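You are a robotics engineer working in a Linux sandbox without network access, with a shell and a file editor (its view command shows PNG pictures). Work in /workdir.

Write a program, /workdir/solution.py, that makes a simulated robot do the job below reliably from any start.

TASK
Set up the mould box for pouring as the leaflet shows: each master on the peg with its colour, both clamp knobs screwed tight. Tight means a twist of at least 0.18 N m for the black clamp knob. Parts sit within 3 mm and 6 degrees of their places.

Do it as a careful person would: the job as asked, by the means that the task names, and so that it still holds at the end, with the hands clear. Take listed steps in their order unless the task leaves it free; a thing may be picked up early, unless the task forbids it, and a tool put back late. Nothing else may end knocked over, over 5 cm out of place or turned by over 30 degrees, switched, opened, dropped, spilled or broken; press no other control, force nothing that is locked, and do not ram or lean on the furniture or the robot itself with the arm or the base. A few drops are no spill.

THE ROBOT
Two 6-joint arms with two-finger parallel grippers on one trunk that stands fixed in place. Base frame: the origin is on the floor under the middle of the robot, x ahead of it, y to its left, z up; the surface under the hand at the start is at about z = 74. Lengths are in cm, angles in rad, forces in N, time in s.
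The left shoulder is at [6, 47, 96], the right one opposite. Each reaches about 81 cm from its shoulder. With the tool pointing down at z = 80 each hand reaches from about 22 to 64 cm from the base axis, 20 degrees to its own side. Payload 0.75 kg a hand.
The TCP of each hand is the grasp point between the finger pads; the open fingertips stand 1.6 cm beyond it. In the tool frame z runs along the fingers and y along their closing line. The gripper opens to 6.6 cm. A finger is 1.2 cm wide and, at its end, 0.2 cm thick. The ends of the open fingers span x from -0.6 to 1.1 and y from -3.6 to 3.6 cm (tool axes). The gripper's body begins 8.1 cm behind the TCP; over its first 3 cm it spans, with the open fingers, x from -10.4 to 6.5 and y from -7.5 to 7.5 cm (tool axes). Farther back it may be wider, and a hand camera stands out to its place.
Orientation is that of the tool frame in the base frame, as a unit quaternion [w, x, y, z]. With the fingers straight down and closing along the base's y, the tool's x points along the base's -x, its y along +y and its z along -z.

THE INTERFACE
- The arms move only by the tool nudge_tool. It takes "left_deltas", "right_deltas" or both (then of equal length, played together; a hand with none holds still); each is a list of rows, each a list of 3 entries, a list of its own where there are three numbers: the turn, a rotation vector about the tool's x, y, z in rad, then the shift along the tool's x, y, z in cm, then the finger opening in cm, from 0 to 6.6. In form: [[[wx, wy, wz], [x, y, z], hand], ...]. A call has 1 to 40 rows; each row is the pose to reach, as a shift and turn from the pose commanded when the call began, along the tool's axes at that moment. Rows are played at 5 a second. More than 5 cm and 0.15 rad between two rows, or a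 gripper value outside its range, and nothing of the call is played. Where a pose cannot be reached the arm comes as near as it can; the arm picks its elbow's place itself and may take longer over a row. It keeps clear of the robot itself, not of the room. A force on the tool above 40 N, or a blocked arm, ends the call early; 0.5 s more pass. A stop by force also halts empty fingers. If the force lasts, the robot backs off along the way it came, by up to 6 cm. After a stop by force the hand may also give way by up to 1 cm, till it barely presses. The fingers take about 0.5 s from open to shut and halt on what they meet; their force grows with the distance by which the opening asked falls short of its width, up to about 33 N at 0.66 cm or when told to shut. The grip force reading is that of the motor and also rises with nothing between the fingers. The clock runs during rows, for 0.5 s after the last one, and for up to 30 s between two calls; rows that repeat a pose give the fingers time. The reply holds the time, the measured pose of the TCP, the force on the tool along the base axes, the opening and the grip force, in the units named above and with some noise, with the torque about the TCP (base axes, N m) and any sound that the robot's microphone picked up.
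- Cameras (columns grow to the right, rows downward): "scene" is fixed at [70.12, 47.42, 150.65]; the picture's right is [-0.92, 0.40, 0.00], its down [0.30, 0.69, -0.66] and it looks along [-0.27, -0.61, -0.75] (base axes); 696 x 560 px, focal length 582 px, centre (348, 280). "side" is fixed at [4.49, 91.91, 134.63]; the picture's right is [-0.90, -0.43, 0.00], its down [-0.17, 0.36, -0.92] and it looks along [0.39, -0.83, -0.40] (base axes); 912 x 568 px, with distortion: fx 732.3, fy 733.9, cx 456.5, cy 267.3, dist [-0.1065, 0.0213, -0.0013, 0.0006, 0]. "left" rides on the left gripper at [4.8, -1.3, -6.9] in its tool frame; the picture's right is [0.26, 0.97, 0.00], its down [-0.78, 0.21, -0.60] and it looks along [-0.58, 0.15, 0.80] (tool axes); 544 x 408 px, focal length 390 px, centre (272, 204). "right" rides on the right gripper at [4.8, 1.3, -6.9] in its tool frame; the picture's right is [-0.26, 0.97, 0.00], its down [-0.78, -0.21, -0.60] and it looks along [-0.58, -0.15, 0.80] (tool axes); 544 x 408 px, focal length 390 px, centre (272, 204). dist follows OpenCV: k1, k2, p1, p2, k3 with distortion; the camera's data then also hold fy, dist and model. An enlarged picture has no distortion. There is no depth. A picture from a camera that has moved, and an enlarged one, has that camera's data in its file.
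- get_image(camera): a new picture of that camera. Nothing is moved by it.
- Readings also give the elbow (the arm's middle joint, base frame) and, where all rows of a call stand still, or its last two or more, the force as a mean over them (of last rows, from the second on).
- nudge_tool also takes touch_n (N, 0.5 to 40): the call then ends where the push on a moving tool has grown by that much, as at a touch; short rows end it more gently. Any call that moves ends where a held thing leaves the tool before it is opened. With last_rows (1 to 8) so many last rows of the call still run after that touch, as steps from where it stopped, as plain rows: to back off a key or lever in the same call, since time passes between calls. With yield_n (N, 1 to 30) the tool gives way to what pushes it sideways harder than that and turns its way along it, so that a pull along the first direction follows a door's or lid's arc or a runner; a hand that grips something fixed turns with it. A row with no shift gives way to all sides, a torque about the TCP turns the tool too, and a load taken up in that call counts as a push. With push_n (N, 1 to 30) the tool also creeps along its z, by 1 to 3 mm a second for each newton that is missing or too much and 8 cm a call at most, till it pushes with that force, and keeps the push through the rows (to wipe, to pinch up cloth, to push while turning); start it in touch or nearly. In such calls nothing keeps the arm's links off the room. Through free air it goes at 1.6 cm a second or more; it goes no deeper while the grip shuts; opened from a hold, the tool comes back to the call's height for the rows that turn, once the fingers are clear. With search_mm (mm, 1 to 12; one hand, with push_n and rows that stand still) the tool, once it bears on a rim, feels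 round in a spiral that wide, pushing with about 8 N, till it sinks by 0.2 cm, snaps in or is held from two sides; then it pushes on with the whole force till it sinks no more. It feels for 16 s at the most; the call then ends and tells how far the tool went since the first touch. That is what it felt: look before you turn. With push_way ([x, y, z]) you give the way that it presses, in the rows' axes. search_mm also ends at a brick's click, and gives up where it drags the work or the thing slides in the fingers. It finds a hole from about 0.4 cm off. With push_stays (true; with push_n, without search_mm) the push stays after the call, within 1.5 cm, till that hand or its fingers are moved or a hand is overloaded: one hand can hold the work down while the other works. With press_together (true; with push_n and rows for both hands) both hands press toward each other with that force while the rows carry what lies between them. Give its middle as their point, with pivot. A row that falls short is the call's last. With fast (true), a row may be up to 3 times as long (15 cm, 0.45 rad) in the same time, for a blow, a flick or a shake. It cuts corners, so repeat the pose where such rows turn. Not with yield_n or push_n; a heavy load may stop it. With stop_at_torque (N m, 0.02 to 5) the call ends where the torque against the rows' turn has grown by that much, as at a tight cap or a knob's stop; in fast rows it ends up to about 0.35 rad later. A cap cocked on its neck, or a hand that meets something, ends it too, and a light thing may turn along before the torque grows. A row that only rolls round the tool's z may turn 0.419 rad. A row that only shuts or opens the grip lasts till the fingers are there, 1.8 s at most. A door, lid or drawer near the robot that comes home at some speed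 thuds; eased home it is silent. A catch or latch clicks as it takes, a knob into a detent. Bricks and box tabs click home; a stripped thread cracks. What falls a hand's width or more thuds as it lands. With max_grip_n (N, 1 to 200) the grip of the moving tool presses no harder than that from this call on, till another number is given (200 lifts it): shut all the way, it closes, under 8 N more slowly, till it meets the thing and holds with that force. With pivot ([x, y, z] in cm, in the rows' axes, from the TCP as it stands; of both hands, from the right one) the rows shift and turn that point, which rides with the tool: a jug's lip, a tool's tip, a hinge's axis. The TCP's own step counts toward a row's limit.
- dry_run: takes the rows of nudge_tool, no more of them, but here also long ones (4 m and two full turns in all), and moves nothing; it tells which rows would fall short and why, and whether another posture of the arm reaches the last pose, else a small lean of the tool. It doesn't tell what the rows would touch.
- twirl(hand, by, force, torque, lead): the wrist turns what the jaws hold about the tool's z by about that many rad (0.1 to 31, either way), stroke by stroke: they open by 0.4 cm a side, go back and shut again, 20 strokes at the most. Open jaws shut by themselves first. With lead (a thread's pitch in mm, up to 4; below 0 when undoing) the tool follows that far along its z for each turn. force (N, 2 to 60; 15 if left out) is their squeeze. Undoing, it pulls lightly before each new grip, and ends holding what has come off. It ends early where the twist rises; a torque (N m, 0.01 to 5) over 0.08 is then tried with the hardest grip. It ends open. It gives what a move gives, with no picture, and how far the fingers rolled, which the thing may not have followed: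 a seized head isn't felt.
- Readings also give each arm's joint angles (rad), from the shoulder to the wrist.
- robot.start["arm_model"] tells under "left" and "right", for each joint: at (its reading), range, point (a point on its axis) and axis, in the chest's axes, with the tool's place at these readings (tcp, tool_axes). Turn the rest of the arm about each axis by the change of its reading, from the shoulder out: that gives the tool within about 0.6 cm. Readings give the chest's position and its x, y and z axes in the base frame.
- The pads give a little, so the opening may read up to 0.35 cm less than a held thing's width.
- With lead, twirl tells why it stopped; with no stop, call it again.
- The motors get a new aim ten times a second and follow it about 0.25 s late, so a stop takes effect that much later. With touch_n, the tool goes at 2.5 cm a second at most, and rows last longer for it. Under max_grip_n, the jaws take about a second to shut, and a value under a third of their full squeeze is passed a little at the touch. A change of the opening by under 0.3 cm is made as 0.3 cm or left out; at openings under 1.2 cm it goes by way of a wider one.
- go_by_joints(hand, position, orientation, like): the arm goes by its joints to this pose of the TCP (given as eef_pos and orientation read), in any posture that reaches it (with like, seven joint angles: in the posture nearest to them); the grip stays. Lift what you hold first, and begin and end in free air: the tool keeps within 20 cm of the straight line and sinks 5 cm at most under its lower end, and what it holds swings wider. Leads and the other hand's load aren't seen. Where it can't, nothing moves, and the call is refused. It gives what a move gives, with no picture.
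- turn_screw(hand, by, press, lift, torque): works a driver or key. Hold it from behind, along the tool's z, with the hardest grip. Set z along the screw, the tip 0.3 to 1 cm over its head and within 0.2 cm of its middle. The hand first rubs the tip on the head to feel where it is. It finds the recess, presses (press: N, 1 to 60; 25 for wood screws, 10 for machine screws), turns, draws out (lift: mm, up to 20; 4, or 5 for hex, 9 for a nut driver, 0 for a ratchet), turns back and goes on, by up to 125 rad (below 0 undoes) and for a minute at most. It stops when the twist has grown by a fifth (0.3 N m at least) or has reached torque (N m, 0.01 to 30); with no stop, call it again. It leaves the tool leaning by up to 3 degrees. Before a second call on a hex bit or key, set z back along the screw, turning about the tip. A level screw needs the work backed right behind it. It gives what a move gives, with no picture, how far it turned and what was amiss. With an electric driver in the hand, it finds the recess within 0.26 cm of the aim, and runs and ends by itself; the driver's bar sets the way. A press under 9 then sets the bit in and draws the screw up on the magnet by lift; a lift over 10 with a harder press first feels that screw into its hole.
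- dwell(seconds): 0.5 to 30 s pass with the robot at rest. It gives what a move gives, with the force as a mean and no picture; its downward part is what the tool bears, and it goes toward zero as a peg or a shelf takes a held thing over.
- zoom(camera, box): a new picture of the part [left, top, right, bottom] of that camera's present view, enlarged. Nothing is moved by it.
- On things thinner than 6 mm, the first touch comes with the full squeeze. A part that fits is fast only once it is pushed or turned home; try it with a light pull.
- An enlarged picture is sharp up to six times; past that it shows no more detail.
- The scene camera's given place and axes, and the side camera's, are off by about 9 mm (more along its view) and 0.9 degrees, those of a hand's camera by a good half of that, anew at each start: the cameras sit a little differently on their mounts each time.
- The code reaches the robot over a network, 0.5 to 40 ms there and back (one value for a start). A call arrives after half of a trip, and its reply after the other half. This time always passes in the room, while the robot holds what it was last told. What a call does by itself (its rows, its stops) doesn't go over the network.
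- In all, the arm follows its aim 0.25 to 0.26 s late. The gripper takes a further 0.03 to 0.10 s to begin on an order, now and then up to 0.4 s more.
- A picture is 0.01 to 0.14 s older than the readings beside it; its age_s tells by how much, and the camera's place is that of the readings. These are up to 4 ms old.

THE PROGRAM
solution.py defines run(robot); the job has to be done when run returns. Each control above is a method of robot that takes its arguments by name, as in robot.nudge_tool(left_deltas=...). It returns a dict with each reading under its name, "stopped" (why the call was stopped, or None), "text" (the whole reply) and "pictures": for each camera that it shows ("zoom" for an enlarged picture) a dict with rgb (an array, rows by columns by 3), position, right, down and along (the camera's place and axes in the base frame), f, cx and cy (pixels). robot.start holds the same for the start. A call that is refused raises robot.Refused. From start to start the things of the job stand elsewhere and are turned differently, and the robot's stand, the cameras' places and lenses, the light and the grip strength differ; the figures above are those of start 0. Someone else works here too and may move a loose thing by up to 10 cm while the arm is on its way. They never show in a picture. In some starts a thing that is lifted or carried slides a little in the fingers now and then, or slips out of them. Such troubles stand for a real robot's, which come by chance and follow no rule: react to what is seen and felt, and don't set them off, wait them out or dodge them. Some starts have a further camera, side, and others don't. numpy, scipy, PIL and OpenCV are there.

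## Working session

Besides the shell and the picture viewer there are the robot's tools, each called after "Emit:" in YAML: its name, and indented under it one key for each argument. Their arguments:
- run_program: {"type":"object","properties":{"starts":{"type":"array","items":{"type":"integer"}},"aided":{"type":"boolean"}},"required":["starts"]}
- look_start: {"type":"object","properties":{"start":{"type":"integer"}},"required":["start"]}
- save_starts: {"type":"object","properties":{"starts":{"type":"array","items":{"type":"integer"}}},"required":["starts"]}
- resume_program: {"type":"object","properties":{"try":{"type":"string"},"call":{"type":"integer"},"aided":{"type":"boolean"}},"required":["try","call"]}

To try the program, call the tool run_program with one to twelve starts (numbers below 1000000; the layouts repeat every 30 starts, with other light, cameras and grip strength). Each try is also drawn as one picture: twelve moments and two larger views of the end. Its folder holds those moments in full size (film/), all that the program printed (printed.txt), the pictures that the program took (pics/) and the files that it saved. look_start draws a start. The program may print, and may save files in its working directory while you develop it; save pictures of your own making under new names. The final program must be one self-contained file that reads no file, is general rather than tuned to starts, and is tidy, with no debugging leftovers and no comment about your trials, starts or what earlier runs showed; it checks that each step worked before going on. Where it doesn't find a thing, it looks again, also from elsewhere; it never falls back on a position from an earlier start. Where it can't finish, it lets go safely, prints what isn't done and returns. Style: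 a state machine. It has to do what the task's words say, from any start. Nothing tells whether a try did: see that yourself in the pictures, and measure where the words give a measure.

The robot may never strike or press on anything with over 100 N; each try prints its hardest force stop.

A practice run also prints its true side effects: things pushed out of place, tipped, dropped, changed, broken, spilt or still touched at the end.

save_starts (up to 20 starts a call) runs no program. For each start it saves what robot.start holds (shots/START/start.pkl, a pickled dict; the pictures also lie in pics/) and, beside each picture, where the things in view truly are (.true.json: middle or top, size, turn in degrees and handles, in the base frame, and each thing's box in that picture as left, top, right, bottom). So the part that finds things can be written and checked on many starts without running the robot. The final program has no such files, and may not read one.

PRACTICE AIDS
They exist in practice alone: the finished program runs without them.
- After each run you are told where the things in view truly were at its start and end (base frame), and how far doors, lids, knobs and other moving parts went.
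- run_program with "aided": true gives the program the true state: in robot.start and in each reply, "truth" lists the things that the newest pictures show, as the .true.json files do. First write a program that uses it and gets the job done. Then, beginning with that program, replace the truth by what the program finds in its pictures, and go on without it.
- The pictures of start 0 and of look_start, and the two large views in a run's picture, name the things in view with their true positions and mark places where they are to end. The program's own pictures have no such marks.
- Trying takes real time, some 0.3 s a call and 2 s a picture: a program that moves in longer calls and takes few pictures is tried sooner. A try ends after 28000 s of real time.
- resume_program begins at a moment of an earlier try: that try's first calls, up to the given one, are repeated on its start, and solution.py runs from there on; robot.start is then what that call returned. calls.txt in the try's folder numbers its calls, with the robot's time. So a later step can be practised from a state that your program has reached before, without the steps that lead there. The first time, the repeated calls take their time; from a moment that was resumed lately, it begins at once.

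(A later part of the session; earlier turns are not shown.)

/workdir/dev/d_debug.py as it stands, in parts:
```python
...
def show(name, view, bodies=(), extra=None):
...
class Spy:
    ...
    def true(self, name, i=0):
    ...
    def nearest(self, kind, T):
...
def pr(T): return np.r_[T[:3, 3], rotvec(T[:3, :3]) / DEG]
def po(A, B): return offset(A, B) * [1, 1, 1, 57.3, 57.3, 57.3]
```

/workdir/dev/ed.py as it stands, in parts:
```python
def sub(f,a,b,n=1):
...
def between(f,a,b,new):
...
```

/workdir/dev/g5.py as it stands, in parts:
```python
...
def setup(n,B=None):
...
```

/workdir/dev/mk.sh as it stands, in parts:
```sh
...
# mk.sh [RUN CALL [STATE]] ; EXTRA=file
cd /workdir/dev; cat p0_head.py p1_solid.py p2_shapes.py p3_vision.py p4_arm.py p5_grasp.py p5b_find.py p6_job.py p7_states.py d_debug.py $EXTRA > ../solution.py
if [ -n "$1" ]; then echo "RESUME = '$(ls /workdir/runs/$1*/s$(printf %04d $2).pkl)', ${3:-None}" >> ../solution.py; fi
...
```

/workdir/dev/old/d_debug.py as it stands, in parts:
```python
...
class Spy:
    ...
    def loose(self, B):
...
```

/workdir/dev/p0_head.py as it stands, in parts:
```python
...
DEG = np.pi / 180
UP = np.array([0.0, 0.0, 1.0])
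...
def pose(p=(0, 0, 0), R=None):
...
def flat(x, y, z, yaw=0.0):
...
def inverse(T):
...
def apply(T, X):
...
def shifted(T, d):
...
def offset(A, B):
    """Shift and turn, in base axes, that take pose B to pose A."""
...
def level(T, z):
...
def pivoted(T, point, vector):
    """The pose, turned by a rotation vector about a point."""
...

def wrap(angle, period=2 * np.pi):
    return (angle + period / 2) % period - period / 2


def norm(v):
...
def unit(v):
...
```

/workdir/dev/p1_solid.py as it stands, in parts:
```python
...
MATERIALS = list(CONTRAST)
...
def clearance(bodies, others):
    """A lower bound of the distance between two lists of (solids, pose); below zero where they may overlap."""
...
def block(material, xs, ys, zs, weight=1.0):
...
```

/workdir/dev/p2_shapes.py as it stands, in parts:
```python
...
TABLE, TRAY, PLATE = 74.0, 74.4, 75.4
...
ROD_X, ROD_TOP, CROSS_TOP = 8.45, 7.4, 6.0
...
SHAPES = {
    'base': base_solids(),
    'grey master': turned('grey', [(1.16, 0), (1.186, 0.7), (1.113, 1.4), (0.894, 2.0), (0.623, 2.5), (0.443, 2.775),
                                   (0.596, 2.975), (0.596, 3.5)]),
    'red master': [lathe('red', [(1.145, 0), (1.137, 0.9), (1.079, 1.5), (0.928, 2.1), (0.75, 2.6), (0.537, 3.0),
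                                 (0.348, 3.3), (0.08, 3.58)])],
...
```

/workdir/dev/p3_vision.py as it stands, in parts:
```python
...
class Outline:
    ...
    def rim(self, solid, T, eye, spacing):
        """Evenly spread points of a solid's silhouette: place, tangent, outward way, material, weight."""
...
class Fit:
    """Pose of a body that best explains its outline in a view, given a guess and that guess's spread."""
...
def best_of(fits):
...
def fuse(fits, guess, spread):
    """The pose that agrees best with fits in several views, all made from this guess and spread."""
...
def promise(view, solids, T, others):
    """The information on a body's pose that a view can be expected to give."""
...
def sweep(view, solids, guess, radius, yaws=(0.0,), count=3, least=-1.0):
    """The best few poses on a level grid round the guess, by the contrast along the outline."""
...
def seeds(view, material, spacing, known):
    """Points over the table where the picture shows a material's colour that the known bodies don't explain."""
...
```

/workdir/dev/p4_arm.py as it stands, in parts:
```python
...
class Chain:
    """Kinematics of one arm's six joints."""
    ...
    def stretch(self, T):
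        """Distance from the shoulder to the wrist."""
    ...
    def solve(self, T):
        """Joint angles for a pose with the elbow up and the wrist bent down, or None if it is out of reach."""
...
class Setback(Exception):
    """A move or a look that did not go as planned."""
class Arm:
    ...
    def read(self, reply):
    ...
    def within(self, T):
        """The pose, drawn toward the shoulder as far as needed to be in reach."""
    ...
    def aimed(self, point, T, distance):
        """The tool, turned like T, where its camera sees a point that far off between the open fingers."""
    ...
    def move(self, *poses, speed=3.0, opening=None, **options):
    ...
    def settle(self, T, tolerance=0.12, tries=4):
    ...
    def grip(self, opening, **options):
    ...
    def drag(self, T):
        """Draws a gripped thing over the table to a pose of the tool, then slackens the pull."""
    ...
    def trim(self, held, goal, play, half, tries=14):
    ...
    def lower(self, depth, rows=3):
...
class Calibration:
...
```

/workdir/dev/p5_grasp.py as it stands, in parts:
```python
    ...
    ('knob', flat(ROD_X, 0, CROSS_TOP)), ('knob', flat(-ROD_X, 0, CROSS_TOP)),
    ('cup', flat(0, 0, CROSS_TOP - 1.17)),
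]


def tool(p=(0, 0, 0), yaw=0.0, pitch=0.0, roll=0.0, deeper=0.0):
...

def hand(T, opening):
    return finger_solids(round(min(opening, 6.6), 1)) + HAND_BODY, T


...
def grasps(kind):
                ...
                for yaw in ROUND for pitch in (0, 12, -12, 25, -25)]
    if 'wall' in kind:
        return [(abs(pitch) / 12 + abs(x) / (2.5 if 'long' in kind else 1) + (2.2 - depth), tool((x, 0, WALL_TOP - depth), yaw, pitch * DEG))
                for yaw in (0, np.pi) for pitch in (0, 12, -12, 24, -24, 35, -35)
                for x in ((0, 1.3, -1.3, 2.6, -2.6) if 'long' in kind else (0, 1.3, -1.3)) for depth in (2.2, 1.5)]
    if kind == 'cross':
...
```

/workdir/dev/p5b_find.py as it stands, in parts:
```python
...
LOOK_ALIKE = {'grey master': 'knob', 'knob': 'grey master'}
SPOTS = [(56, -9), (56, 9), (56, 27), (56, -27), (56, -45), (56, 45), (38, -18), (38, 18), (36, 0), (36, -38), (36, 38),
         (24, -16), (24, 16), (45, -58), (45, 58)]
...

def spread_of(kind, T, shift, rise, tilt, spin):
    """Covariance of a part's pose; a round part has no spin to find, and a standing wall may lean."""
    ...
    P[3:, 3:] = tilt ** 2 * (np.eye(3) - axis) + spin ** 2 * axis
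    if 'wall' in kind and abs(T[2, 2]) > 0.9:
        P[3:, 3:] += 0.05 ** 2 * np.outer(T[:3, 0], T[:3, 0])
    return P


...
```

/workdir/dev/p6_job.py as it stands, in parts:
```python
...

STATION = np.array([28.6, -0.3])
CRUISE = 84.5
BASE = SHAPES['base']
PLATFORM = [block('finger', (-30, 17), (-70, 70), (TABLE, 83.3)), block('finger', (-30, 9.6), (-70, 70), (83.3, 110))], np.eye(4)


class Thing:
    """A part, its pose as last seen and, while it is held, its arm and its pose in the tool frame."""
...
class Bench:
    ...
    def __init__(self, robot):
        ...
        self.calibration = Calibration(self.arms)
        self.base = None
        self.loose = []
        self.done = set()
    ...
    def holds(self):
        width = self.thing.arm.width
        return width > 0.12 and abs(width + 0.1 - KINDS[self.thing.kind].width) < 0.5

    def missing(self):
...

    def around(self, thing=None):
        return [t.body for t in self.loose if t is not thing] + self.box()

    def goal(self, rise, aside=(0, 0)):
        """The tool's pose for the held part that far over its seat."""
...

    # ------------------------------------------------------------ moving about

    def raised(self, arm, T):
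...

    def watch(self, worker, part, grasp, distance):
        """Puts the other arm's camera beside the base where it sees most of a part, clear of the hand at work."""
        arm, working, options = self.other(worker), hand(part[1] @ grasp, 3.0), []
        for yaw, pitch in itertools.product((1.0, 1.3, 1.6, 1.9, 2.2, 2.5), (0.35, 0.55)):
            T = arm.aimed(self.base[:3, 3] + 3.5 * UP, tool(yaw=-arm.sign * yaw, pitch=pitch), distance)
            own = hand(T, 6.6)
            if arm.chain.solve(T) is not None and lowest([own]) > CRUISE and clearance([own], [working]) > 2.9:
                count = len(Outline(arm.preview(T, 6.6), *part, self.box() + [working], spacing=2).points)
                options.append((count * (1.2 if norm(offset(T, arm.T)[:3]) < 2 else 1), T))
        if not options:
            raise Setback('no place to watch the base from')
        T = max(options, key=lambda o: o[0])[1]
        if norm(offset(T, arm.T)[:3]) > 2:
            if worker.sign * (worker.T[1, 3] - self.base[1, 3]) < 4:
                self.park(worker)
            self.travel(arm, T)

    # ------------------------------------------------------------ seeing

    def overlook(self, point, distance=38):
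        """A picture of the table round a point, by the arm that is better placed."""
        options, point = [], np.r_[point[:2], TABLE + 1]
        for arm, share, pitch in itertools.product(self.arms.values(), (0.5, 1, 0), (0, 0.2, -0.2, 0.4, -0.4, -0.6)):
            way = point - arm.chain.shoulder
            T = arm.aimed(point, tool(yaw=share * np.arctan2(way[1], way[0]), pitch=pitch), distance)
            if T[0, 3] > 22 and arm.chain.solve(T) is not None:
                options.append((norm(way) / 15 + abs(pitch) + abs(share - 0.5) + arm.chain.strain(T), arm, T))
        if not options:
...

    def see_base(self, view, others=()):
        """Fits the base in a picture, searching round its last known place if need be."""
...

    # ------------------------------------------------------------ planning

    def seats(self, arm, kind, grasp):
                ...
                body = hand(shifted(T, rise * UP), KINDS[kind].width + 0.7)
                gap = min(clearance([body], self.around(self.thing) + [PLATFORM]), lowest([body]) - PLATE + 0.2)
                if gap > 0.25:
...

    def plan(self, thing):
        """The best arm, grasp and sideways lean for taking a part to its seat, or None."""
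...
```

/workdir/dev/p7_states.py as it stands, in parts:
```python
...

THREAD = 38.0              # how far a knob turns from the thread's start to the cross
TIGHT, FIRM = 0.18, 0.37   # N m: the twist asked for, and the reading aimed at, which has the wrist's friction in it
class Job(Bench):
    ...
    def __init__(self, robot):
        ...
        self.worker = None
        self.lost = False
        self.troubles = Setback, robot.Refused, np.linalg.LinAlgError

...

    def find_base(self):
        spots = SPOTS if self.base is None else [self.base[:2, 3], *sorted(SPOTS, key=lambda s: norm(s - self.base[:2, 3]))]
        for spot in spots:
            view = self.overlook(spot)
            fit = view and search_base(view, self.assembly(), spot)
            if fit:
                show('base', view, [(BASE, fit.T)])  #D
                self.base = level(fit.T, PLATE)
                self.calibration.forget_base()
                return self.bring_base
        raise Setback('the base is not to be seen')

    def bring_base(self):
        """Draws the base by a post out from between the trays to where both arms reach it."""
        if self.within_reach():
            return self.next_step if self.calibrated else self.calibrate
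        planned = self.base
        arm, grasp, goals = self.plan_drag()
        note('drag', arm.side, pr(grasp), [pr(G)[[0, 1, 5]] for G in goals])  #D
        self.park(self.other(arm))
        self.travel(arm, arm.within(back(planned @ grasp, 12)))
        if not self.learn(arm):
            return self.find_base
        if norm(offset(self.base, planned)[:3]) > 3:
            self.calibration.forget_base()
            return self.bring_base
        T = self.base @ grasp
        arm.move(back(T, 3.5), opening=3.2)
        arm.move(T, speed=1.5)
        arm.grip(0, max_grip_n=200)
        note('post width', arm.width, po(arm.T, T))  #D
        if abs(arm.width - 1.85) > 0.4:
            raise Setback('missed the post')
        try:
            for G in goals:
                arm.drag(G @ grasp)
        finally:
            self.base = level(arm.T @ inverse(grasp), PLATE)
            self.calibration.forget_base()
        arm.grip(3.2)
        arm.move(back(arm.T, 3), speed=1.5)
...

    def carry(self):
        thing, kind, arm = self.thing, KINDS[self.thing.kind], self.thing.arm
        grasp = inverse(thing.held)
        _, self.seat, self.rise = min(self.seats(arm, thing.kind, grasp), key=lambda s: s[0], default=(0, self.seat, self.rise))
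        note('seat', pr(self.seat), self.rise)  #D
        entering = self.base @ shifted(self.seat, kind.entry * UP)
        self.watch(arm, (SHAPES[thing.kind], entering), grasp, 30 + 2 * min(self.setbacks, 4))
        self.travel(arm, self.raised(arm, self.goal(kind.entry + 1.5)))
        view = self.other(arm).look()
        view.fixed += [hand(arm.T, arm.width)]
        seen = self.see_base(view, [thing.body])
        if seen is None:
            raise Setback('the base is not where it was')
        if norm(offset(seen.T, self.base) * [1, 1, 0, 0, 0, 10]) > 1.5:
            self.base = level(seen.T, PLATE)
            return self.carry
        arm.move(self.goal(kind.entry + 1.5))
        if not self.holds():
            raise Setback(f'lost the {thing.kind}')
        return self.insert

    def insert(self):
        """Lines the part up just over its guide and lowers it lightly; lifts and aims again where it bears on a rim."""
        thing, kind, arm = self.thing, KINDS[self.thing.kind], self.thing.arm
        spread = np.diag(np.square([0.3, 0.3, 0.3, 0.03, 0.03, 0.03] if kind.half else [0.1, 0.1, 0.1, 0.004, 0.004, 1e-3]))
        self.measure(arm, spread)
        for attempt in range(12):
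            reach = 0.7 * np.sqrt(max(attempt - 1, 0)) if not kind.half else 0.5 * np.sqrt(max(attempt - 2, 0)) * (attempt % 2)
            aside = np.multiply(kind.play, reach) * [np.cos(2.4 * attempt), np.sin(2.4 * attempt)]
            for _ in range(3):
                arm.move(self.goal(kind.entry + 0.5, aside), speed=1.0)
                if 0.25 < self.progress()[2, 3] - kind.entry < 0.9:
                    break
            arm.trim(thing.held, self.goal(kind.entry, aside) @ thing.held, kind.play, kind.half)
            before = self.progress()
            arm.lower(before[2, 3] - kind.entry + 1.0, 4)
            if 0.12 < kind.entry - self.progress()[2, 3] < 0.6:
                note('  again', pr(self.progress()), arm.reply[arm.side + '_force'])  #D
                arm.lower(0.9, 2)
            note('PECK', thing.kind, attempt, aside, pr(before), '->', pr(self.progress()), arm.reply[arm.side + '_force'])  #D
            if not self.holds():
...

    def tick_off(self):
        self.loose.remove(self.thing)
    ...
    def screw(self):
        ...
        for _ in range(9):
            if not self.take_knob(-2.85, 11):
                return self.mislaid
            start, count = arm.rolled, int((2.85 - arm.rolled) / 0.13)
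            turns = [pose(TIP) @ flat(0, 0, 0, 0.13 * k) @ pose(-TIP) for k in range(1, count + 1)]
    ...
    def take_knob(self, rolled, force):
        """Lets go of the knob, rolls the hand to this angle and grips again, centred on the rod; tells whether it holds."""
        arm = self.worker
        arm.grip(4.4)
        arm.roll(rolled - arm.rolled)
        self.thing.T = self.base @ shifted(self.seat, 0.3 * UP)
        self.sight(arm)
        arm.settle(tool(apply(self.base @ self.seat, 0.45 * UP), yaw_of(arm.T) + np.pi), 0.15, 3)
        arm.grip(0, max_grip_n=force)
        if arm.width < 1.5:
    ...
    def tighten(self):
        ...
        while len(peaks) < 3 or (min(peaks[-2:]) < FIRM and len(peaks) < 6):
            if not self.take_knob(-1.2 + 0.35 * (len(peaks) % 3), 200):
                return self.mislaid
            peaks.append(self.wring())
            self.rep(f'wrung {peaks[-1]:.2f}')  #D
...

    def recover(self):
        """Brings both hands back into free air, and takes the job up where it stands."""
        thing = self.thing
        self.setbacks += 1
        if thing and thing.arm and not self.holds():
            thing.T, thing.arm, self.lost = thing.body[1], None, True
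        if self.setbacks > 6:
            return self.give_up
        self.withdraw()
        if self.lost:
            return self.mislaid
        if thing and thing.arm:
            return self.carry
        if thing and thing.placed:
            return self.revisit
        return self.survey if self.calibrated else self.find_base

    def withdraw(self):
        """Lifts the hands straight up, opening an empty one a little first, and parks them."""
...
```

```bash
cd /workdir/dev; python3 - <<'E'
from ed import *
sub('p5_grasp.py','''for yaw in (0, np.pi) for pitch in (0, 12, -12, 24, -24, 35, -35)
                for x in ((0, 1.3, -1.3, 2.6, -2.6) if 'long' in kind else (0, 1.3, -1.3)) for depth in (2.2, 1.5)]''',
'''for yaw in (0, np.pi) for pitch in (0, 12, -12, 24, -24) for x in (0, 1.3, -1.3) for depth in (2.2, 1.5)]''')
sub('p5_grasp.py','''    ('cup', flat(0, 0, CROSS_TOP - 1.17)),
]
''','''    ('cup', flat(0, 0, CROSS_TOP - 1.17)),
]
CROSS_STEP = 7
''')
sub('p0_head.py','''def wrap(''','''def upright(T, point):
    """The pose, set upright about a point of its own if it leans only a little."""
    return pivoted(T, apply(T, point), np.cross(T[:3, 2], UP)) if T[2, 2] > np.cos(10 * DEG) else T


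def wrap(''')
f='p6_job.py'
sub(f,'''STATION = np.array([28.6, -0.3])
''','')
between(f,'PLATFORM = ','class Thing','''PLATFORM = [block('black', (-30, 17), (-70, 70), (TABLE, 83.3)), block('black', (-30, 9.6), (-70, 70), (83.3, 110))], np.eye(4)


''')
sub(f,'''        self.base = None
        self.loose''','''        self.base, self.base_known = None, False
        self.loose''')
sub(f,'''    def around(self, thing=None):
        return [t.body for t in self.loose if t is not thing] + self.box()
''','''    def around(self, thing=None):
        """Everything known but this part."""
        return [t.body for t in self.loose if t is not thing] + self.box() + [PLATFORM]
''')
sub(f,'''    # ------------------------------------------------------------ moving about
''','''    def heights(self):
        """How far each end of the current part is above its seat."""
        half = KINDS[self.thing.kind].half
        return apply(self.progress(), [(-half, 0, 0), (half, 0, 0)])[:, 2]

    def misfit(self, B):
        """How far the base at B is outside the room in which the coming steps can be done; below zero inside it."""
        xs = apply(B, BASE[0].points)[:, 0]
        excess = [16 - xs.min(), xs.max() - 44]
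        for k in set(range(len(STEPS) if CROSS_STEP in self.done else CROSS_STEP + 1)) - self.done:
            kind, seat = STEPS[k]
            T = tool(apply(B @ seat, 3 * UP))
            excess.append(self.arms['left' if k < CROSS_STEP else 'right'].chain.stretch(T) - 58)
            if kind == 'knob':
                excess.append(20.8 - T[0, 3])
        return max(excess)

    # ------------------------------------------------------------ moving about
''')
between(f,'    def watch(self','    # ------------------------------------------------------------ seeing','''    def watch(self, worker, part, grasp, distance):
        """Puts the other arm's camera where it best tells what the working hand's camera cannot of a part's pose."""
        arm, working, options = self.other(worker), hand(part[1] @ grasp, 3.0), []
        others, lever = self.around(self.thing), KINDS[self.thing.kind].half
        known = 0.5 * promise(worker.preview(working[1], KINDS[self.thing.kind].width), *part, others)
        known += np.diag(1 / np.square([0.4, 0.4, 0.4, 0.04, 0.04, 0.04]))
        for yaw, pitch in itertools.product((0.7, 1.0, 1.3, 1.6, 1.9, 2.2, 2.5), (0.35, 0.55)):
            T = arm.aimed(self.focus(part[1]), tool(yaw=-arm.sign * yaw, pitch=pitch), distance)
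            own = hand(T, 6.6)
            if (arm.chain.solve(T) is not None and lowest([own]) > CRUISE and T[0, 3] > 18
                    and clearance([own], [working, PLATFORM]) > 2.9):
                doubt = np.diag(np.linalg.inv(known + promise(arm.preview(T, 6.6), *part, others + [working])))
                options.append((doubt[:3].sum() + lever ** 2 * doubt[3:].sum() / 2, T))
        if not options:
            raise Setback('no place to watch the base from')
        note('watch', np.sqrt([o[0] for o in options]))  #D
        T = min(options, key=lambda o: o[0])[1]
        if norm(offset(T, arm.T)) > 1:
            if worker.sign * (worker.T[1, 3] - self.base[1, 3]) < 4:
                self.park(worker)
            self.travel(arm, T)

    def focus(self, T):
        """The point to aim at so that both the base and a part at T are in view."""
        return 0.6 * self.base[:3, 3] + 0.4 * T[:3, 3] + 2 * UP

''')
between(f,'    def see_base(self','    # ------------------------------------------------------------ planning','''    def fit_base(self, view, others=()):
        """The base's fit in a picture, at or round its last known place; None if it isn't there."""
        solids, spread, others = self.assembly(), [1, 1, 1, 0.03, 0.03, 0.1], [*others, PLATFORM]
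        fit = Fit(view, solids, self.base, spread, others)
        if fit.support < 0.75:
            starts = sweep(view, solids, self.base, 11, np.arange(-5, 6) * 0.12)
            fit = best_of([fit] + [Fit(view, solids, T, spread, others) for T in starts])
        note('base', fit.support, fit.count, po(fit.T, self.base)); show('base', view, [(solids, fit.T), *others])  #D
        return fit if fit.support > 0.6 else None

    def see_base(self, view, others=()):
        fit = self.fit_base(view, others)
        if fit is None:
            self.base_known = False
            raise Setback('the base is not where it was')
        return fit

    def learn(self, arm, anew=False):
        """Looks at the base, and learns from it where the base and the hand truly are."""
        if anew:
            self.calibration.forget_base()
        self.base = self.calibration.learn(arm, self.see_base(arm.look()))

    def see(self, arm, thing):
        """Looks at a loose part where it was last seen; tells whether it is still there."""
        view, solids, others = arm.look(), SHAPES[thing.kind], self.around(thing)
        spread = spread_of(thing.kind, thing.T, 1, 0.3, 0.01 if thing.T[2, 2] > 0.98 else 0.1, 0.1)
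        fit = Fit(view, solids, thing.T, spread, others)
        if fit.support < 0.7:
            fit = best_of([fit] + [Fit(view, solids, T, spread, others) for T in sweep(view, solids, thing.T, 2.5)])
        note('see', thing.kind, fit.support, fit.count, po(fit.T, thing.T)); show(thing.kind, view, [(solids, fit.T), *others])  #D
        if fit.support > 0.5:
            thing.T = upright(fit.T, middle(thing.kind))
        return fit.support > 0.5

    def sight(self, arm):
        """Finds the base from both hands at once, and returns both views in the working hand's reckoning.

        The two arms reckon a little differently; skew is that difference as last found.
        """
        watcher, part = self.other(arm), self.thing.body
        far, near = watcher.look(self.focus(part[1]), 1.6), arm.look()
        far.fixed += [hand(arm.T, arm.width)]
        seen = self.see_base(far, [part]).T
        self.base = shifted(seen, arm.skew)
        task = near, self.assembly(), self.base, [0.3, 0.3, 0.3, 0.006, 0.006, 0.006], [part, PLATFORM]
        fit = Fit(*task)
        if fit.support < 0.75:
            fit = best_of([fit] + [Fit(*task, start=shifted(self.base, d)) for d in 0.6 * np.vstack([np.eye(3), -np.eye(3)])])
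        if fit.support > 0.55:
            self.base, arm.skew = fit.T, fit.T[:3, 3] - seen[:3, 3]
        note('near base', fit.support, fit.count, po(fit.T, seen))  #D
        far.T = self.base @ inverse(seen) @ far.T
        far.fixed[0] = far.fixed[0][0], self.base @ inverse(seen) @ watcher.T
        return near, far

    def measure(self, arm):
        """Finds the base and the current part from both hands at once; tells whether the part was seen."""
        thing, views = self.thing, self.sight(arm)
        if thing.placed:
            thing.T = self.base @ self.seat
        (solids, guess), others = thing.body, self.around(thing)
        ray = unit(guess[:3, 3] - views[0].T[:3, 3])

        def attempt(T, tilt):
            spread = spread_of(thing.kind, T, 0.2, 0.2, tilt, 0.1 if thing.kind == 'knob' else 0.02, leaning=0)
            spread[:3, :3] += 0.3 ** 2 * np.outer(ray, ray)
            fits = [fit for fit in (Fit(view, solids, T, spread, others) for view in views) if fit.count >= 8]
            return [fit.support for fit in fits] or [0], fuse([fit for fit in fits if fit.support > 0.5], T, spread)

        supports, T = attempt(guess, 0.02 if KINDS[thing.kind].half else 0.008)
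        note('measure', thing.kind, np.array(supports), po(T, guess))  #D
        if min(supports) < 0.7:
            slid = [attempt(start, tilt) for start, tilt in self.mishaps(ray)]
            better, moved_to = max(slid, key=lambda s: np.mean(s[0]))
            note('  slid?', np.array(better), po(moved_to, T))  #D
            if np.mean(better) > np.mean(supports) + 0.08:
                supports, T = better, moved_to
        for name, view in zip(('near', 'far'), views): show(name, view, [(solids, T), *self.box()], (thing.kind, guess, arm.T))  #D
        if max(supports) > 0.55:
            thing.T, thing.held = T, inverse(arm.T) @ T
        return max(supports) > 0.55

    def mishaps(self, ray):
        """Other poses that the current part may have, each with the spread of its tilt: slid, turned or stuck."""
        thing, T = self.thing, self.thing.body[1]
        poses = [(shifted(T, d * ray), 0.01) for d in (-0.6, 0.6)]
        if thing.arm:
            pad, closing = apply(thing.arm.T, TIP - 0.9 * UP), thing.arm.T[:3, 1]
            return poses + [(pivoted(T, pad, angle * closing), 0.06) for angle in (-0.7, -0.4, -0.17, 0.17, 0.4, 0.7)]
        return poses + [(shifted(T, rise * UP), 0.06) for rise in (0, 0.9, 1.8)]

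''')
sub('p5b_find.py','def spread_of(kind, T, shift, rise, tilt, spin):','def spread_of(kind, T, shift, rise, tilt, spin, leaning=0.05):')
sub('p5b_find.py',"P[3:, 3:] += 0.05 ** 2 *","P[3:, 3:] += leaning ** 2 *")
sub('p5b_find.py',"if 'wall' in kind and abs(T[2, 2]) > 0.9:","if 'wall' in kind:")
sub(f,'self.around(self.thing) + [PLATFORM]','self.around(self.thing)')
s=open(f).read(); i=s.index('    def plan(self, thing)')
open(f,'w').write(s[:i]+'''    def plan(self, thing, leans=(0, 4, 7.5)):
        """The best arm and grasp for a part, and how to lean it in its slot (a pose in its own frame), or None.

        For the current step's part, the grasp has to suit the seat too.
        """
        kind, options, plans, seating = KINDS[thing.kind], [], [], {}
        leans = {sign * lean for lean in leans for sign in (-1, 1)} if 'wall' in thing.kind else {0}
        for arm, (cost, grasp), lean in itertools.product(self.arms.values(), grasps(thing.kind), leans):
            leaning = pivoted(np.eye(4), 0.5 * UP, [lean * DEG, 0, 0])
            T = thing.T @ leaning @ grasp
            if T[2, 2] < -0.5 and arm.chain.stretch(shifted(T, 5 * UP)) < Chain.SPAN - 0.2:
                tried = sum(norm(offset(T, X) * [0.2, 0.2, 0.2, 1, 1, 1]) < 0.4 for X in self.missed)
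                options.append((cost + abs(lean) / 4 + arm.chain.strain(T) + 2 * tried, arm, grasp, leaning))
        for cost, arm, grasp, leaning in sorted(options, key=lambda o: o[0]):
            if plans and cost + 1 > min(p[0] for p in plans):
                break
            T = thing.T @ leaning @ grasp
            q = arm.chain.solve(T)
            if q is None or lowest([hand(T, 6.6)]) < TABLE + 0.05:
                continue
            gap = clearance([hand(back(T, d), gape(thing.kind, leaning)) for d in (0, 3)], self.around(thing))
            if gap > 0.2:
                alike = arm.side, *(grasp if kind.half else grasp[2]).round(2).flat
                if alike not in seating:
                    seats = self.seats(arm, thing.kind, grasp) if thing is self.thing else [(0,)]
                    seating[alike] = min((s[0] for s in seats), default=None)
                if seating[alike] is not None:
                    plans.append((cost + 0.6 / gap + 0.3 * abs(q[5]) + seating[alike], arm, grasp, leaning))
        return min(plans, key=lambda p: p[0])[1:] if plans else None

    def handles(self):
        """Ways to take hold of the box: (cost, the tool's pose in the base's frame, the fingers' opening on it)."""
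        for sx, sy, k, pitch in itertools.product((-1, 1), (-1, 1), range(4), (0, 0.2, -0.2, 0.4, -0.4, 0.6, -0.6)):
            yield 3 * abs(pitch), tool((5.9 * sx, 3.68 * sy, 2.6), k * np.pi / 2, pitch), 1.85
        for kind, seat in (STEPS[k] for k in self.done if KINDS[STEPS[k][0]].half):
            for cost, grasp in grasps(kind):
                yield 1 + cost, seat @ grasp, KINDS[kind].width

    def plan_drag(self):
        """An empty hand, its grasp on the box, the fingers' opening on it, and the shift toward the best place."""
        B, options = self.base, []
        ways = [np.array([x - B[0, 3], y - B[1, 3], 0]) for x in np.arange(26, 33, 0.5) for y in range(-14, 10)]
        way = min(ways, key=lambda d: max(self.misfit(shifted(B, d)), -2) + 0.02 * norm(d))
        if way[0] < -5:
            way[1] = 0  # straight out from between the trays first
        for cost, grasp, width in self.handles():
            T = B @ grasp
            if clearance([hand(T, width + 1.4)], self.around()) < 0.25:
                continue
            # A grip bears little torque about the upright, so it should lead the middle of the base.
            lever = apply(T, TIP) - B[:3, 3]
            cost += 0.5 * abs(np.cross(lever, unit(way))[2]) - 0.25 * lever @ unit(way)
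            for arm in self.arms.values():
                if self.load(arm) or arm.chain.solve(shifted(T, 5 * UP)) is None:
                    continue
                for share in (1, 0.75, 0.5, 0.25):
                    end = shifted(T, share * way)
                    if arm.chain.solve(shifted(end, 5 * UP)) is not None and clearance([hand(end, width + 1.4)], [PLATFORM]) > 0.5:
                        strain = arm.chain.strain(T) + arm.chain.strain(end) + 0.2 * abs(arm.chain.solve(shifted(end, 5 * UP))[5])
                        options.append((cost + strain / 2 - 8 * share, arm, grasp, width, share * way))
                        break
        if not options:
            raise Setback('no grasp on the base')
        return min(options, key=lambda o: o[0])[1:]
''')
sub('p5_grasp.py','''def hand(T''','''def gape(kind, leaning):
    """How wide to open the fingers for a part that is to be leaned so."""
    return KINDS[kind].width + 1.6 + 8 * abs(leaning[1, 2])


def hand(T''')

f='p7_states.py'
sub(f,'''        self.lost = False
        self.troubles''','''        self.tray_drawn = False
        self.troubles''')
between(f,'    def find_base(self)','    def carry(self)','''    def find_base(self):
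        spots = SPOTS if self.base is None else [self.base[:2, 3], *sorted(SPOTS, key=lambda s: norm(s - self.base[:2, 3]))]
        for spot in spots:
            view = self.overlook(spot)
            fit = view and (self.base is not None and self.fit_base(view) or search_base(view, self.assembly(), spot, [PLATFORM]))
            if fit:
                show('base', view, [(BASE, fit.T)])  #D
                self.base, self.base_known = level(fit.T, PLATE), True
                return self.bring_base
        raise Setback('the base is not to be seen')

    def bring_base(self):
        """Draws the box by a post, a wall or its cross to where the arms reach the places of the coming steps."""
        if self.misfit(self.base) < 0:
            return self.resume
        planned = self.base
        arm, grasp, width, way = self.plan_drag()
        note('drag', arm.side, pr(self.base)[[0, 1, 5]], self.misfit(self.base), 'tip', apply(grasp, TIP), grasp[2, 2], 'by', way)  #D
        self.park(self.other(arm))
        self.travel(arm, arm.within(back(planned @ grasp, 12)))
        self.learn(arm, anew=True)
        if norm(offset(self.base, planned)[:3]) > 3:
            return self.bring_base
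        T = self.base @ grasp
        arm.move(back(T, 3.5), opening=width + 1.4)
        arm.move(T, speed=1.5)
        arm.grip(0, max_grip_n=200)
        note('handle width', arm.width, po(arm.T, T))  #D
        if abs(arm.width + 0.05 - width) > 0.4:
            raise Setback('missed the grip on the box')
        try:
            arm.drag(shifted(T, way))
        finally:
            self.base = level(arm.T @ inverse(grasp), PLATE)
        arm.grip(width + 1.4)
        arm.move(back(arm.T, 3), speed=1.5)
        self.travel(arm, arm.within(arm.aimed(self.base[:3, 3], tool(yaw=-arm.sign * 0.7), 30)))
        self.learn(arm, anew=True)
        if norm(offset(self.base, planned)[:2]) < 0.3 * norm(way):
            raise Setback('the box does not follow')
        return self.bring_base

    def resume(self):
        """Takes the job up where it stands."""
        if not self.calibrated:
            return self.calibrate
        if self.thing and self.thing.arm:
            return self.carry
        return self.revisit if self.thing and self.thing.placed else self.survey

    def calibrate(self):
        """Looks at the base from several sides with each hand, which tells the errors of the joints' readings."""
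        self.calibration.forget_base()
        for arm in self.arms.values():
            self.park(self.other(arm))
            for yaw, distance, pitch, x, y in ((0, 26, 0, 0, 3), (1.57, 24, -0.35, -2, 0), (2.15, 28, 0.55, 0, 0)):
                point = self.base[:3, 3] + [x, y * arm.sign, 0]
                self.travel(arm, arm.within(arm.aimed(point, tool(yaw=-arm.sign * yaw, pitch=pitch), distance)))
                self.learn(arm)
        note('zero', [a.zero / DEG for a in self.arms.values()], pr(self.base), pr(ROBOT.true('base')))  #D
        self.calibrated, self.setbacks = True, 0
        return self.survey

    def survey(self):
        """Looks over the table, from the likeliest spot outward, till each part that is still to be fitted is found."""
        spots = TRAY_SPOTS if self.hint is None else [self.hint]
        spots = spots + sorted(SPOTS, key=lambda s: norm(s - (self.base[:2, 3] if self.hint is None else self.hint)))
        for spot in spots:
            view = self.overlook(spot) if self.missing() else None
            for kind in self.missing() if view else ():
                radius = 0.8 * KINDS[kind].half + 1.5
                for point in seeds(view, MATERIALS[SHAPES[kind][0].material], radius, self.around()):
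                    fit = kind in self.missing() and search(view, kind, point, radius, self.around())
                    rival = fit and kind in LOOK_ALIKE and search(view, LOOK_ALIKE[kind], fit.T[:3, 3], radius, self.around())
                    if fit and not (rival and rival.support > fit.support):
                        self.loose.append(Thing(kind, fit.T))
                        note('FOUND', kind, pr(fit.T), 'true', ROBOT.nearest(kind, fit.T))  #D
            if view: show('survey', view, [t.body for t in self.loose[::-1]])  #D
        self.hint = None
        return self.next_step

    def next_step(self):
        self.thing = None
        self.step = next((k for k in range(len(STEPS)) if k not in self.done), None)
        if self.step is None:
            return self.finish
        if self.misfit(self.base) > 0:
            return self.bring_base
        things = [t for t in self.loose if t.kind == STEPS[self.step][0]]
        if not things:
            self.loose = []
            raise Setback(f'the {STEPS[self.step][0]} is not to be seen')
        self.thing = min(things, key=lambda t: t.T[0, 3])
        return self.pick

    def forget(self, thing):
        """Forgets a part's place, which the next survey will look at first."""
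        self.hint, self.thing = thing.body[1][:2, 3], None
        self.loose.remove(thing)

    def take_hold(self, thing, arm, grasp, leaning):
        """Looks at a part on the way down to it, and grips it; tells whether it was still where the plan has it."""
        planned = thing.T
        T = planned @ leaning @ grasp
        top = max(apply(planned, s.points)[:, 2].max() for s in SHAPES[thing.kind])
        clear = (top + 0.9 - apply(T, TIP)[2]) / -T[2, 2]
        note('plan', thing.kind, arm.side, 'tip', apply(grasp, TIP), 'way', grasp[:3, 2], 'lean', pr(leaning)[3], arm.chain.stretch(T))  #D
        self.make_room(arm, T)
        self.travel(arm, arm.within(arm.aimed(apply(planned, middle(thing.kind)), T, 22)), KINDS[thing.kind].width + 3)
        for close in (False, True):
            if close:
                arm.move(arm.within(back(thing.T @ leaning @ grasp, clear)))
            if not self.see(arm, thing):
                self.forget(thing)
                return False
        if norm(offset(thing.T, planned) * [1, 1, 1, 5, 5, 5]) > 1.5:
            return False
        T = thing.T @ leaning @ grasp
        self.missed.append(T)
        arm.move(back(T, clear), opening=gape(thing.kind, leaning))
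        arm.move(T, speed=1.2)
        arm.settle(T, 0.3, 1)
        arm.grip(0, max_grip_n=KINDS[thing.kind].grip)
        note('at grasp', po(arm.T, T), 'width', arm.width)  #D
        if not fits_grip(thing.kind, arm.width):
            raise Setback(f'missed the {thing.kind}')
        self.missed.pop()
        return True

    def pick(self):
        thing = self.thing
        plan = self.plan(thing)
        if plan is None and 'wall' in thing.kind and not self.tray_drawn:
            return self.draw_tray
        plan = plan or self.plan(thing, leans=(10, 13, 16))
        if plan is None:
            self.forget(thing)
            raise Setback(f'no grasp on the {thing.kind}')
        arm, grasp, leaning = plan
        _, self.seat, self.rise = min(self.seats(arm, thing.kind, grasp), key=lambda s: s[0])
        if not self.take_hold(thing, *plan):
            return self.survey
        thing.taken_from, self.worker = arm.T, arm
        thing.arm, thing.held = arm, inverse(arm.T) @ thing.T @ leaning
        thing.held[1, 3] = 0
        arm.move(shifted(arm.T, 2.4 * UP), speed=0.8)
        arm.move(arm.within(shifted(arm.T, 3.7 * UP)), speed=1.5)
        if not self.holds():
            raise Setback(f'lost the {thing.kind}')
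        if not KINDS[thing.kind].half:
            view = arm.look()
            fit = Fit(view, *thing.body, spread_of(thing.kind, thing.body[1], 0.2, 0.2, 0.008, 0.1))
            note('in hand', arm.width, fit.support, fit.count, po(fit.T, thing.body[1])); show('held', view, [(SHAPES[thing.kind], fit.T)])  #D
            if fit.support > 0.6:
                thing.held = inverse(arm.T) @ fit.T
        return self.carry

    def draw_tray(self):
        """Draws the walls' tray a little nearer by another wall that stands in it, to bring a far wall in reach."""
        far = self.thing
        walls = [t for t in self.loose if 'wall' in t.kind and t is not far and norm(offset(t.T, far.T)[:3]) < 16]
        walls.sort(key=lambda t: abs(offset(t.T, far.T)[:3] @ far.T[:3, 0]))
        wall, plan = next(((t, plan) for t in walls if (plan := self.plan(t, leans=(0, 4)))), (None, None))
        if plan is None:
            self.tray_drawn = True
            return self.pick
        if not self.take_hold(wall, *plan):
            return self.survey
        arm, start, across = plan[0], plan[0].T, wall.T[:3, 1]
        self.tray_drawn = True
        arm.drag(shifted(start, -TRAY_PULL * np.sign(across[0]) * across))
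        for thing in (far, *walls):
            thing.T = shifted(thing.T, offset(arm.T, start)[:3] * [1, 1, 0])
        arm.grip(2.4)
        arm.move(arm.within(back(arm.T, 3.5)), speed=1.5)
        return self.pick

''')
between(f,'    def carry(self)','    def tick_off','''    def carry(self):
        """Takes the held part to over its seat, with the other hand's camera watching."""
        thing, kind, arm = self.thing, KINDS[self.thing.kind], self.thing.arm
        if self.misfit(self.base) > 1:
            return self.bring_base
        grasp = inverse(thing.held)
        _, self.seat, self.rise = min(self.seats(arm, thing.kind, grasp), key=lambda s: s[0], default=(0, self.seat, self.rise))
        note('seat', pr(self.seat), self.rise)  #D
        entering = self.base @ shifted(self.seat, kind.entry * UP)
        self.watch(arm, (SHAPES[thing.kind], entering), grasp, 30 + 2 * min(self.setbacks, 4))
        self.travel(arm, self.raised(arm, self.goal(kind.entry + 1.5)))
        view = self.other(arm).look()
        view.fixed += [hand(arm.T, arm.width)]
        seen = self.see_base(view, [thing.body]).T
        if norm(offset(seen, self.base) * [1, 1, 0, 0, 0, 10]) > 1.5:
            self.base = level(seen, PLATE)
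            return self.carry
        arm.move(self.goal(kind.entry + 1.5))
        return self.insert

    def insert(self):
        """Lines the part up just over its guide and lowers it lightly; lifts and aims again where it bears on a rim."""
        thing, kind, arm = self.thing, KINDS[self.thing.kind], self.thing.arm
        for attempt in range(10):
            if not (self.holds() and self.measure(arm)):
                raise Setback(f'the {thing.kind} is not to be seen in the hand')
            note('SEEN', pr(self.progress()), 'depth', kind.entry - self.heights(), 'true', ROBOT.miss(thing.kind, self.seat))  #D
            if attempt and self.heights().max() < kind.entry - 0.35 and norm(self.progress()[:2, 3]) < 0.5:
                return self.seat_part
            reach = 0.6 * np.sqrt(max(attempt - 1, 0)) * (attempt % 2 or not kind.half)
            aside = np.multiply(kind.play, reach) * [np.cos(2.4 * attempt), np.sin(2.4 * attempt)]
            for _ in range(3):
                arm.move(self.goal(kind.entry + 0.5, aside), speed=1.0)
                if 0.25 < self.progress()[2, 3] - kind.entry < 0.9:
                    break
            arm.trim(thing.held, self.goal(kind.entry, aside) @ thing.held, kind.play, kind.half)
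            before = self.progress()
            arm.lower(before[2, 3] - kind.entry + 0.75, 4)
            if self.progress()[2, 3] > kind.entry - 0.55 and arm.bearing < 4.5:
                note('  again', pr(self.progress()), arm.reply[arm.side + '_force'])  #D
                arm.lower(0.5, 2)
            note('PECK', thing.kind, attempt, aside, pr(before), '->', pr(self.progress()), arm.reply[arm.side + '_force'])  #D
        raise Setback(f'the {thing.kind} does not go in')

    def seat_part(self):
        """Lets the part down to its seat and lets go of it."""
        thing, arm = self.thing, self.worker
        if thing.kind != 'knob':
            arm.move(self.goal(self.rise), speed=0.6)
        note('home', pr(self.progress()), arm.reply[arm.side + '_force'])  #D
        thing.arm, thing.T, thing.placed = None, self.base @ self.seat, True
        if thing.kind == 'knob':
            return self.screw
        arm.grip(arm.width + 0.8)
        arm.move(shifted(arm.T, 5 * UP), speed=1.5)
        return self.check

    def check(self):
        """Looks whether the part sits in its place; if not, it is taken up again."""
        thing = self.thing
        if not self.measure(self.worker):
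            if self.setbacks >= 2:
                self.forget(thing)
            raise Setback(f'the {thing.kind} is not to be seen in its place')
        note('CHECK', thing.kind, pr(self.progress()), self.heights(), 'true', ROBOT.miss(thing.kind, self.seat))  #D
        if self.heights().max() > (0.55 if KINDS[thing.kind].half else 0.4) or norm(self.progress()[:2, 3]) > 0.6:
            thing.placed = False
            raise Setback(f'the {thing.kind} is not home')
        return self.tick_off

''')
sub(f,'''            if not self.take_knob(-2.85, 11):
                return self.mislaid
''','''            self.take_knob(-2.85, 11)
''')
sub(f,'''            if not self.take_knob(-1.2 + 0.35 * (len(peaks) % 3), 200):
                return self.mislaid
''','''            self.take_knob(-1.2 + 0.35 * (len(peaks) % 3), 200)
''')
sub(f,'''centred on the rod; tells whether it holds."""''','''centred on the rod."""''')
sub(f,'''            arm.grip(4.4)
            return False
        if abs(arm.width - 2.75) > 0.3:
            raise Setback('a bad grip on the knob')
        return True
''','''            self.forget(self.thing)
            raise Setback('the knob is not on its rod')
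        if abs(arm.width - 2.75) > 0.3:
            raise Setback('a bad grip on the knob')
''')
between(f,'    def recover(self)','    def withdraw','''    def recover(self):
        """Brings both hands back into free air; a part that has left the fingers is looked for where it was last."""
        thing = self.thing
        self.setbacks += 1
        if thing and thing.arm and not self.holds():
            thing.T, thing.arm = thing.body[1], None
            thing.placed = norm(self.progress()[:2, 3]) < 1
            if not thing.placed:
                self.forget(thing)
        if self.setbacks > 6:
            return self.give_up
        self.withdraw()
        return self.bring_base if self.base_known else self.find_base

''')
sub(f,'THREAD = 38.0 ','''TRAY_PULL = 3.2            # how far the walls' tray may be drawn nearer
THREAD = 38.0 ''')
sub('p6_job.py','''        width = self.thing.arm.width
        return width > 0.12 and abs(width + 0.1 - KINDS[self.thing.kind].width) < 0.5
''','''        return fits_grip(self.thing.kind, self.thing.arm.width)
''')
sub('p5_grasp.py','''def gape(''','''def fits_grip(kind, width):
    """Whether shut fingers that read this opening have such a part between them."""
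    return width > 0.12 and abs(width + 0.1 - KINDS[kind].width) < 0.5


def gape(''')
sub('p5b_find.py','SPOTS = [(56, -9)','''TRAY_SPOTS = [(56, -27), (56, -43), (56, -12), (56, 12), (56, 27), (56, 40)]
SPOTS = [(56, -9)''')
E
./mk.sh; python3 lint.py
cat > g9.py <<'E'
exec(open('/workdir/dev/g5.py').read().split("if __name__")[0])
def note(*a): pass
for n in map(int,sys.argv[1:]):
    J=setup(n); t=[t for f in glob.glob(f'/workdir/shots/{n}/pics/*.true.json') for d in [json.load(open(f))] for t in (d if isinstance(d,list) else d['things']) if 'base' in t['name']][0]
    J.base=flat(*t['centre'][:2],PLATE,t['yaw']*DEG); print('start',n,pr(J.base)[[0,1,5]],end=' '); L=J.loose; J.loose=[]
    def drags():
      for _ in range(5):
        if J.misfit(J.base)<0: break
        t0=time.time(); a,g,w,way=J.plan_drag(); lever=apply(J.base@g,TIP)-J.base[:3,3]; J.base=shifted(J.base,way)
        print(a.side[0],'p%.0f lat%.1f'%(np.degrees(np.arccos(-g[2,2])),np.cross(lever,unit(way))[2]),J.base[:2,3].round(1),'%.1f'%J.misfit(J.base),end=' | ')
    drags(); J.loose=L; print()
    for k,(kind,seat) in enumerate(STEPS):
        c=[t for t in J.loose if t.kind==kind]
        if k==8: drags()
        if not c: J.done.add(k); continue
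        J.step=k; J.thing=min(c,key=lambda t:t.T[0,3]); p=J.plan(J.thing)
        if p is None and 'wall' in kind:
            print('PULL',end=' ')
            for t in J.loose:
                if 'wall' in t.kind: t.T=shifted(t.T,[-3,0,0])
            p=J.plan(J.thing)
        if p is None: print(kind,'NONE',J.thing.T[:2,3],end='; ')
        elif KINDS[kind].half:
            arm,g,l=p; s=min(J.seats(arm,kind,g),key=lambda s:s[0])
            print(kind[:2],'x%.1f p%.0f l%.0f st%.1f r%.1f'%(apply(g,TIP)[0],np.degrees(np.arccos(-g[2,2])),pr(l)[3],arm.chain.stretch(J.thing.T@l@g),s[2]),end='; ')
        J.loose.remove(J.thing); J.done.add(k)
    print()
E
time python3 g9.py 0 1 3 5 7 10 15 19 21 26
```

```text
undefined {} {'get_image': 1771, '__dict__': 1753}
unused ['run'] ['LAGS']Traceback (most recent call last):
  File "/workdir/dev/g9.py", line 4, in <module>
    J=setup(n); t=[t for f in glob.glob(f'/workdir/shots/{n}/pics/*.true.json') for d in [json.load(open(f))] for t in (d if isinstance(d,list) else d['things']) if 'base' in t['name']][0]
  File "<string>", line 5, in setup
  File "<string>", line 20, in __init__
AttributeError: 'Fake' object has no attribute 'Refused'

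real	0m0.992s
user	0m0.875s
sys	0m0.121s
```

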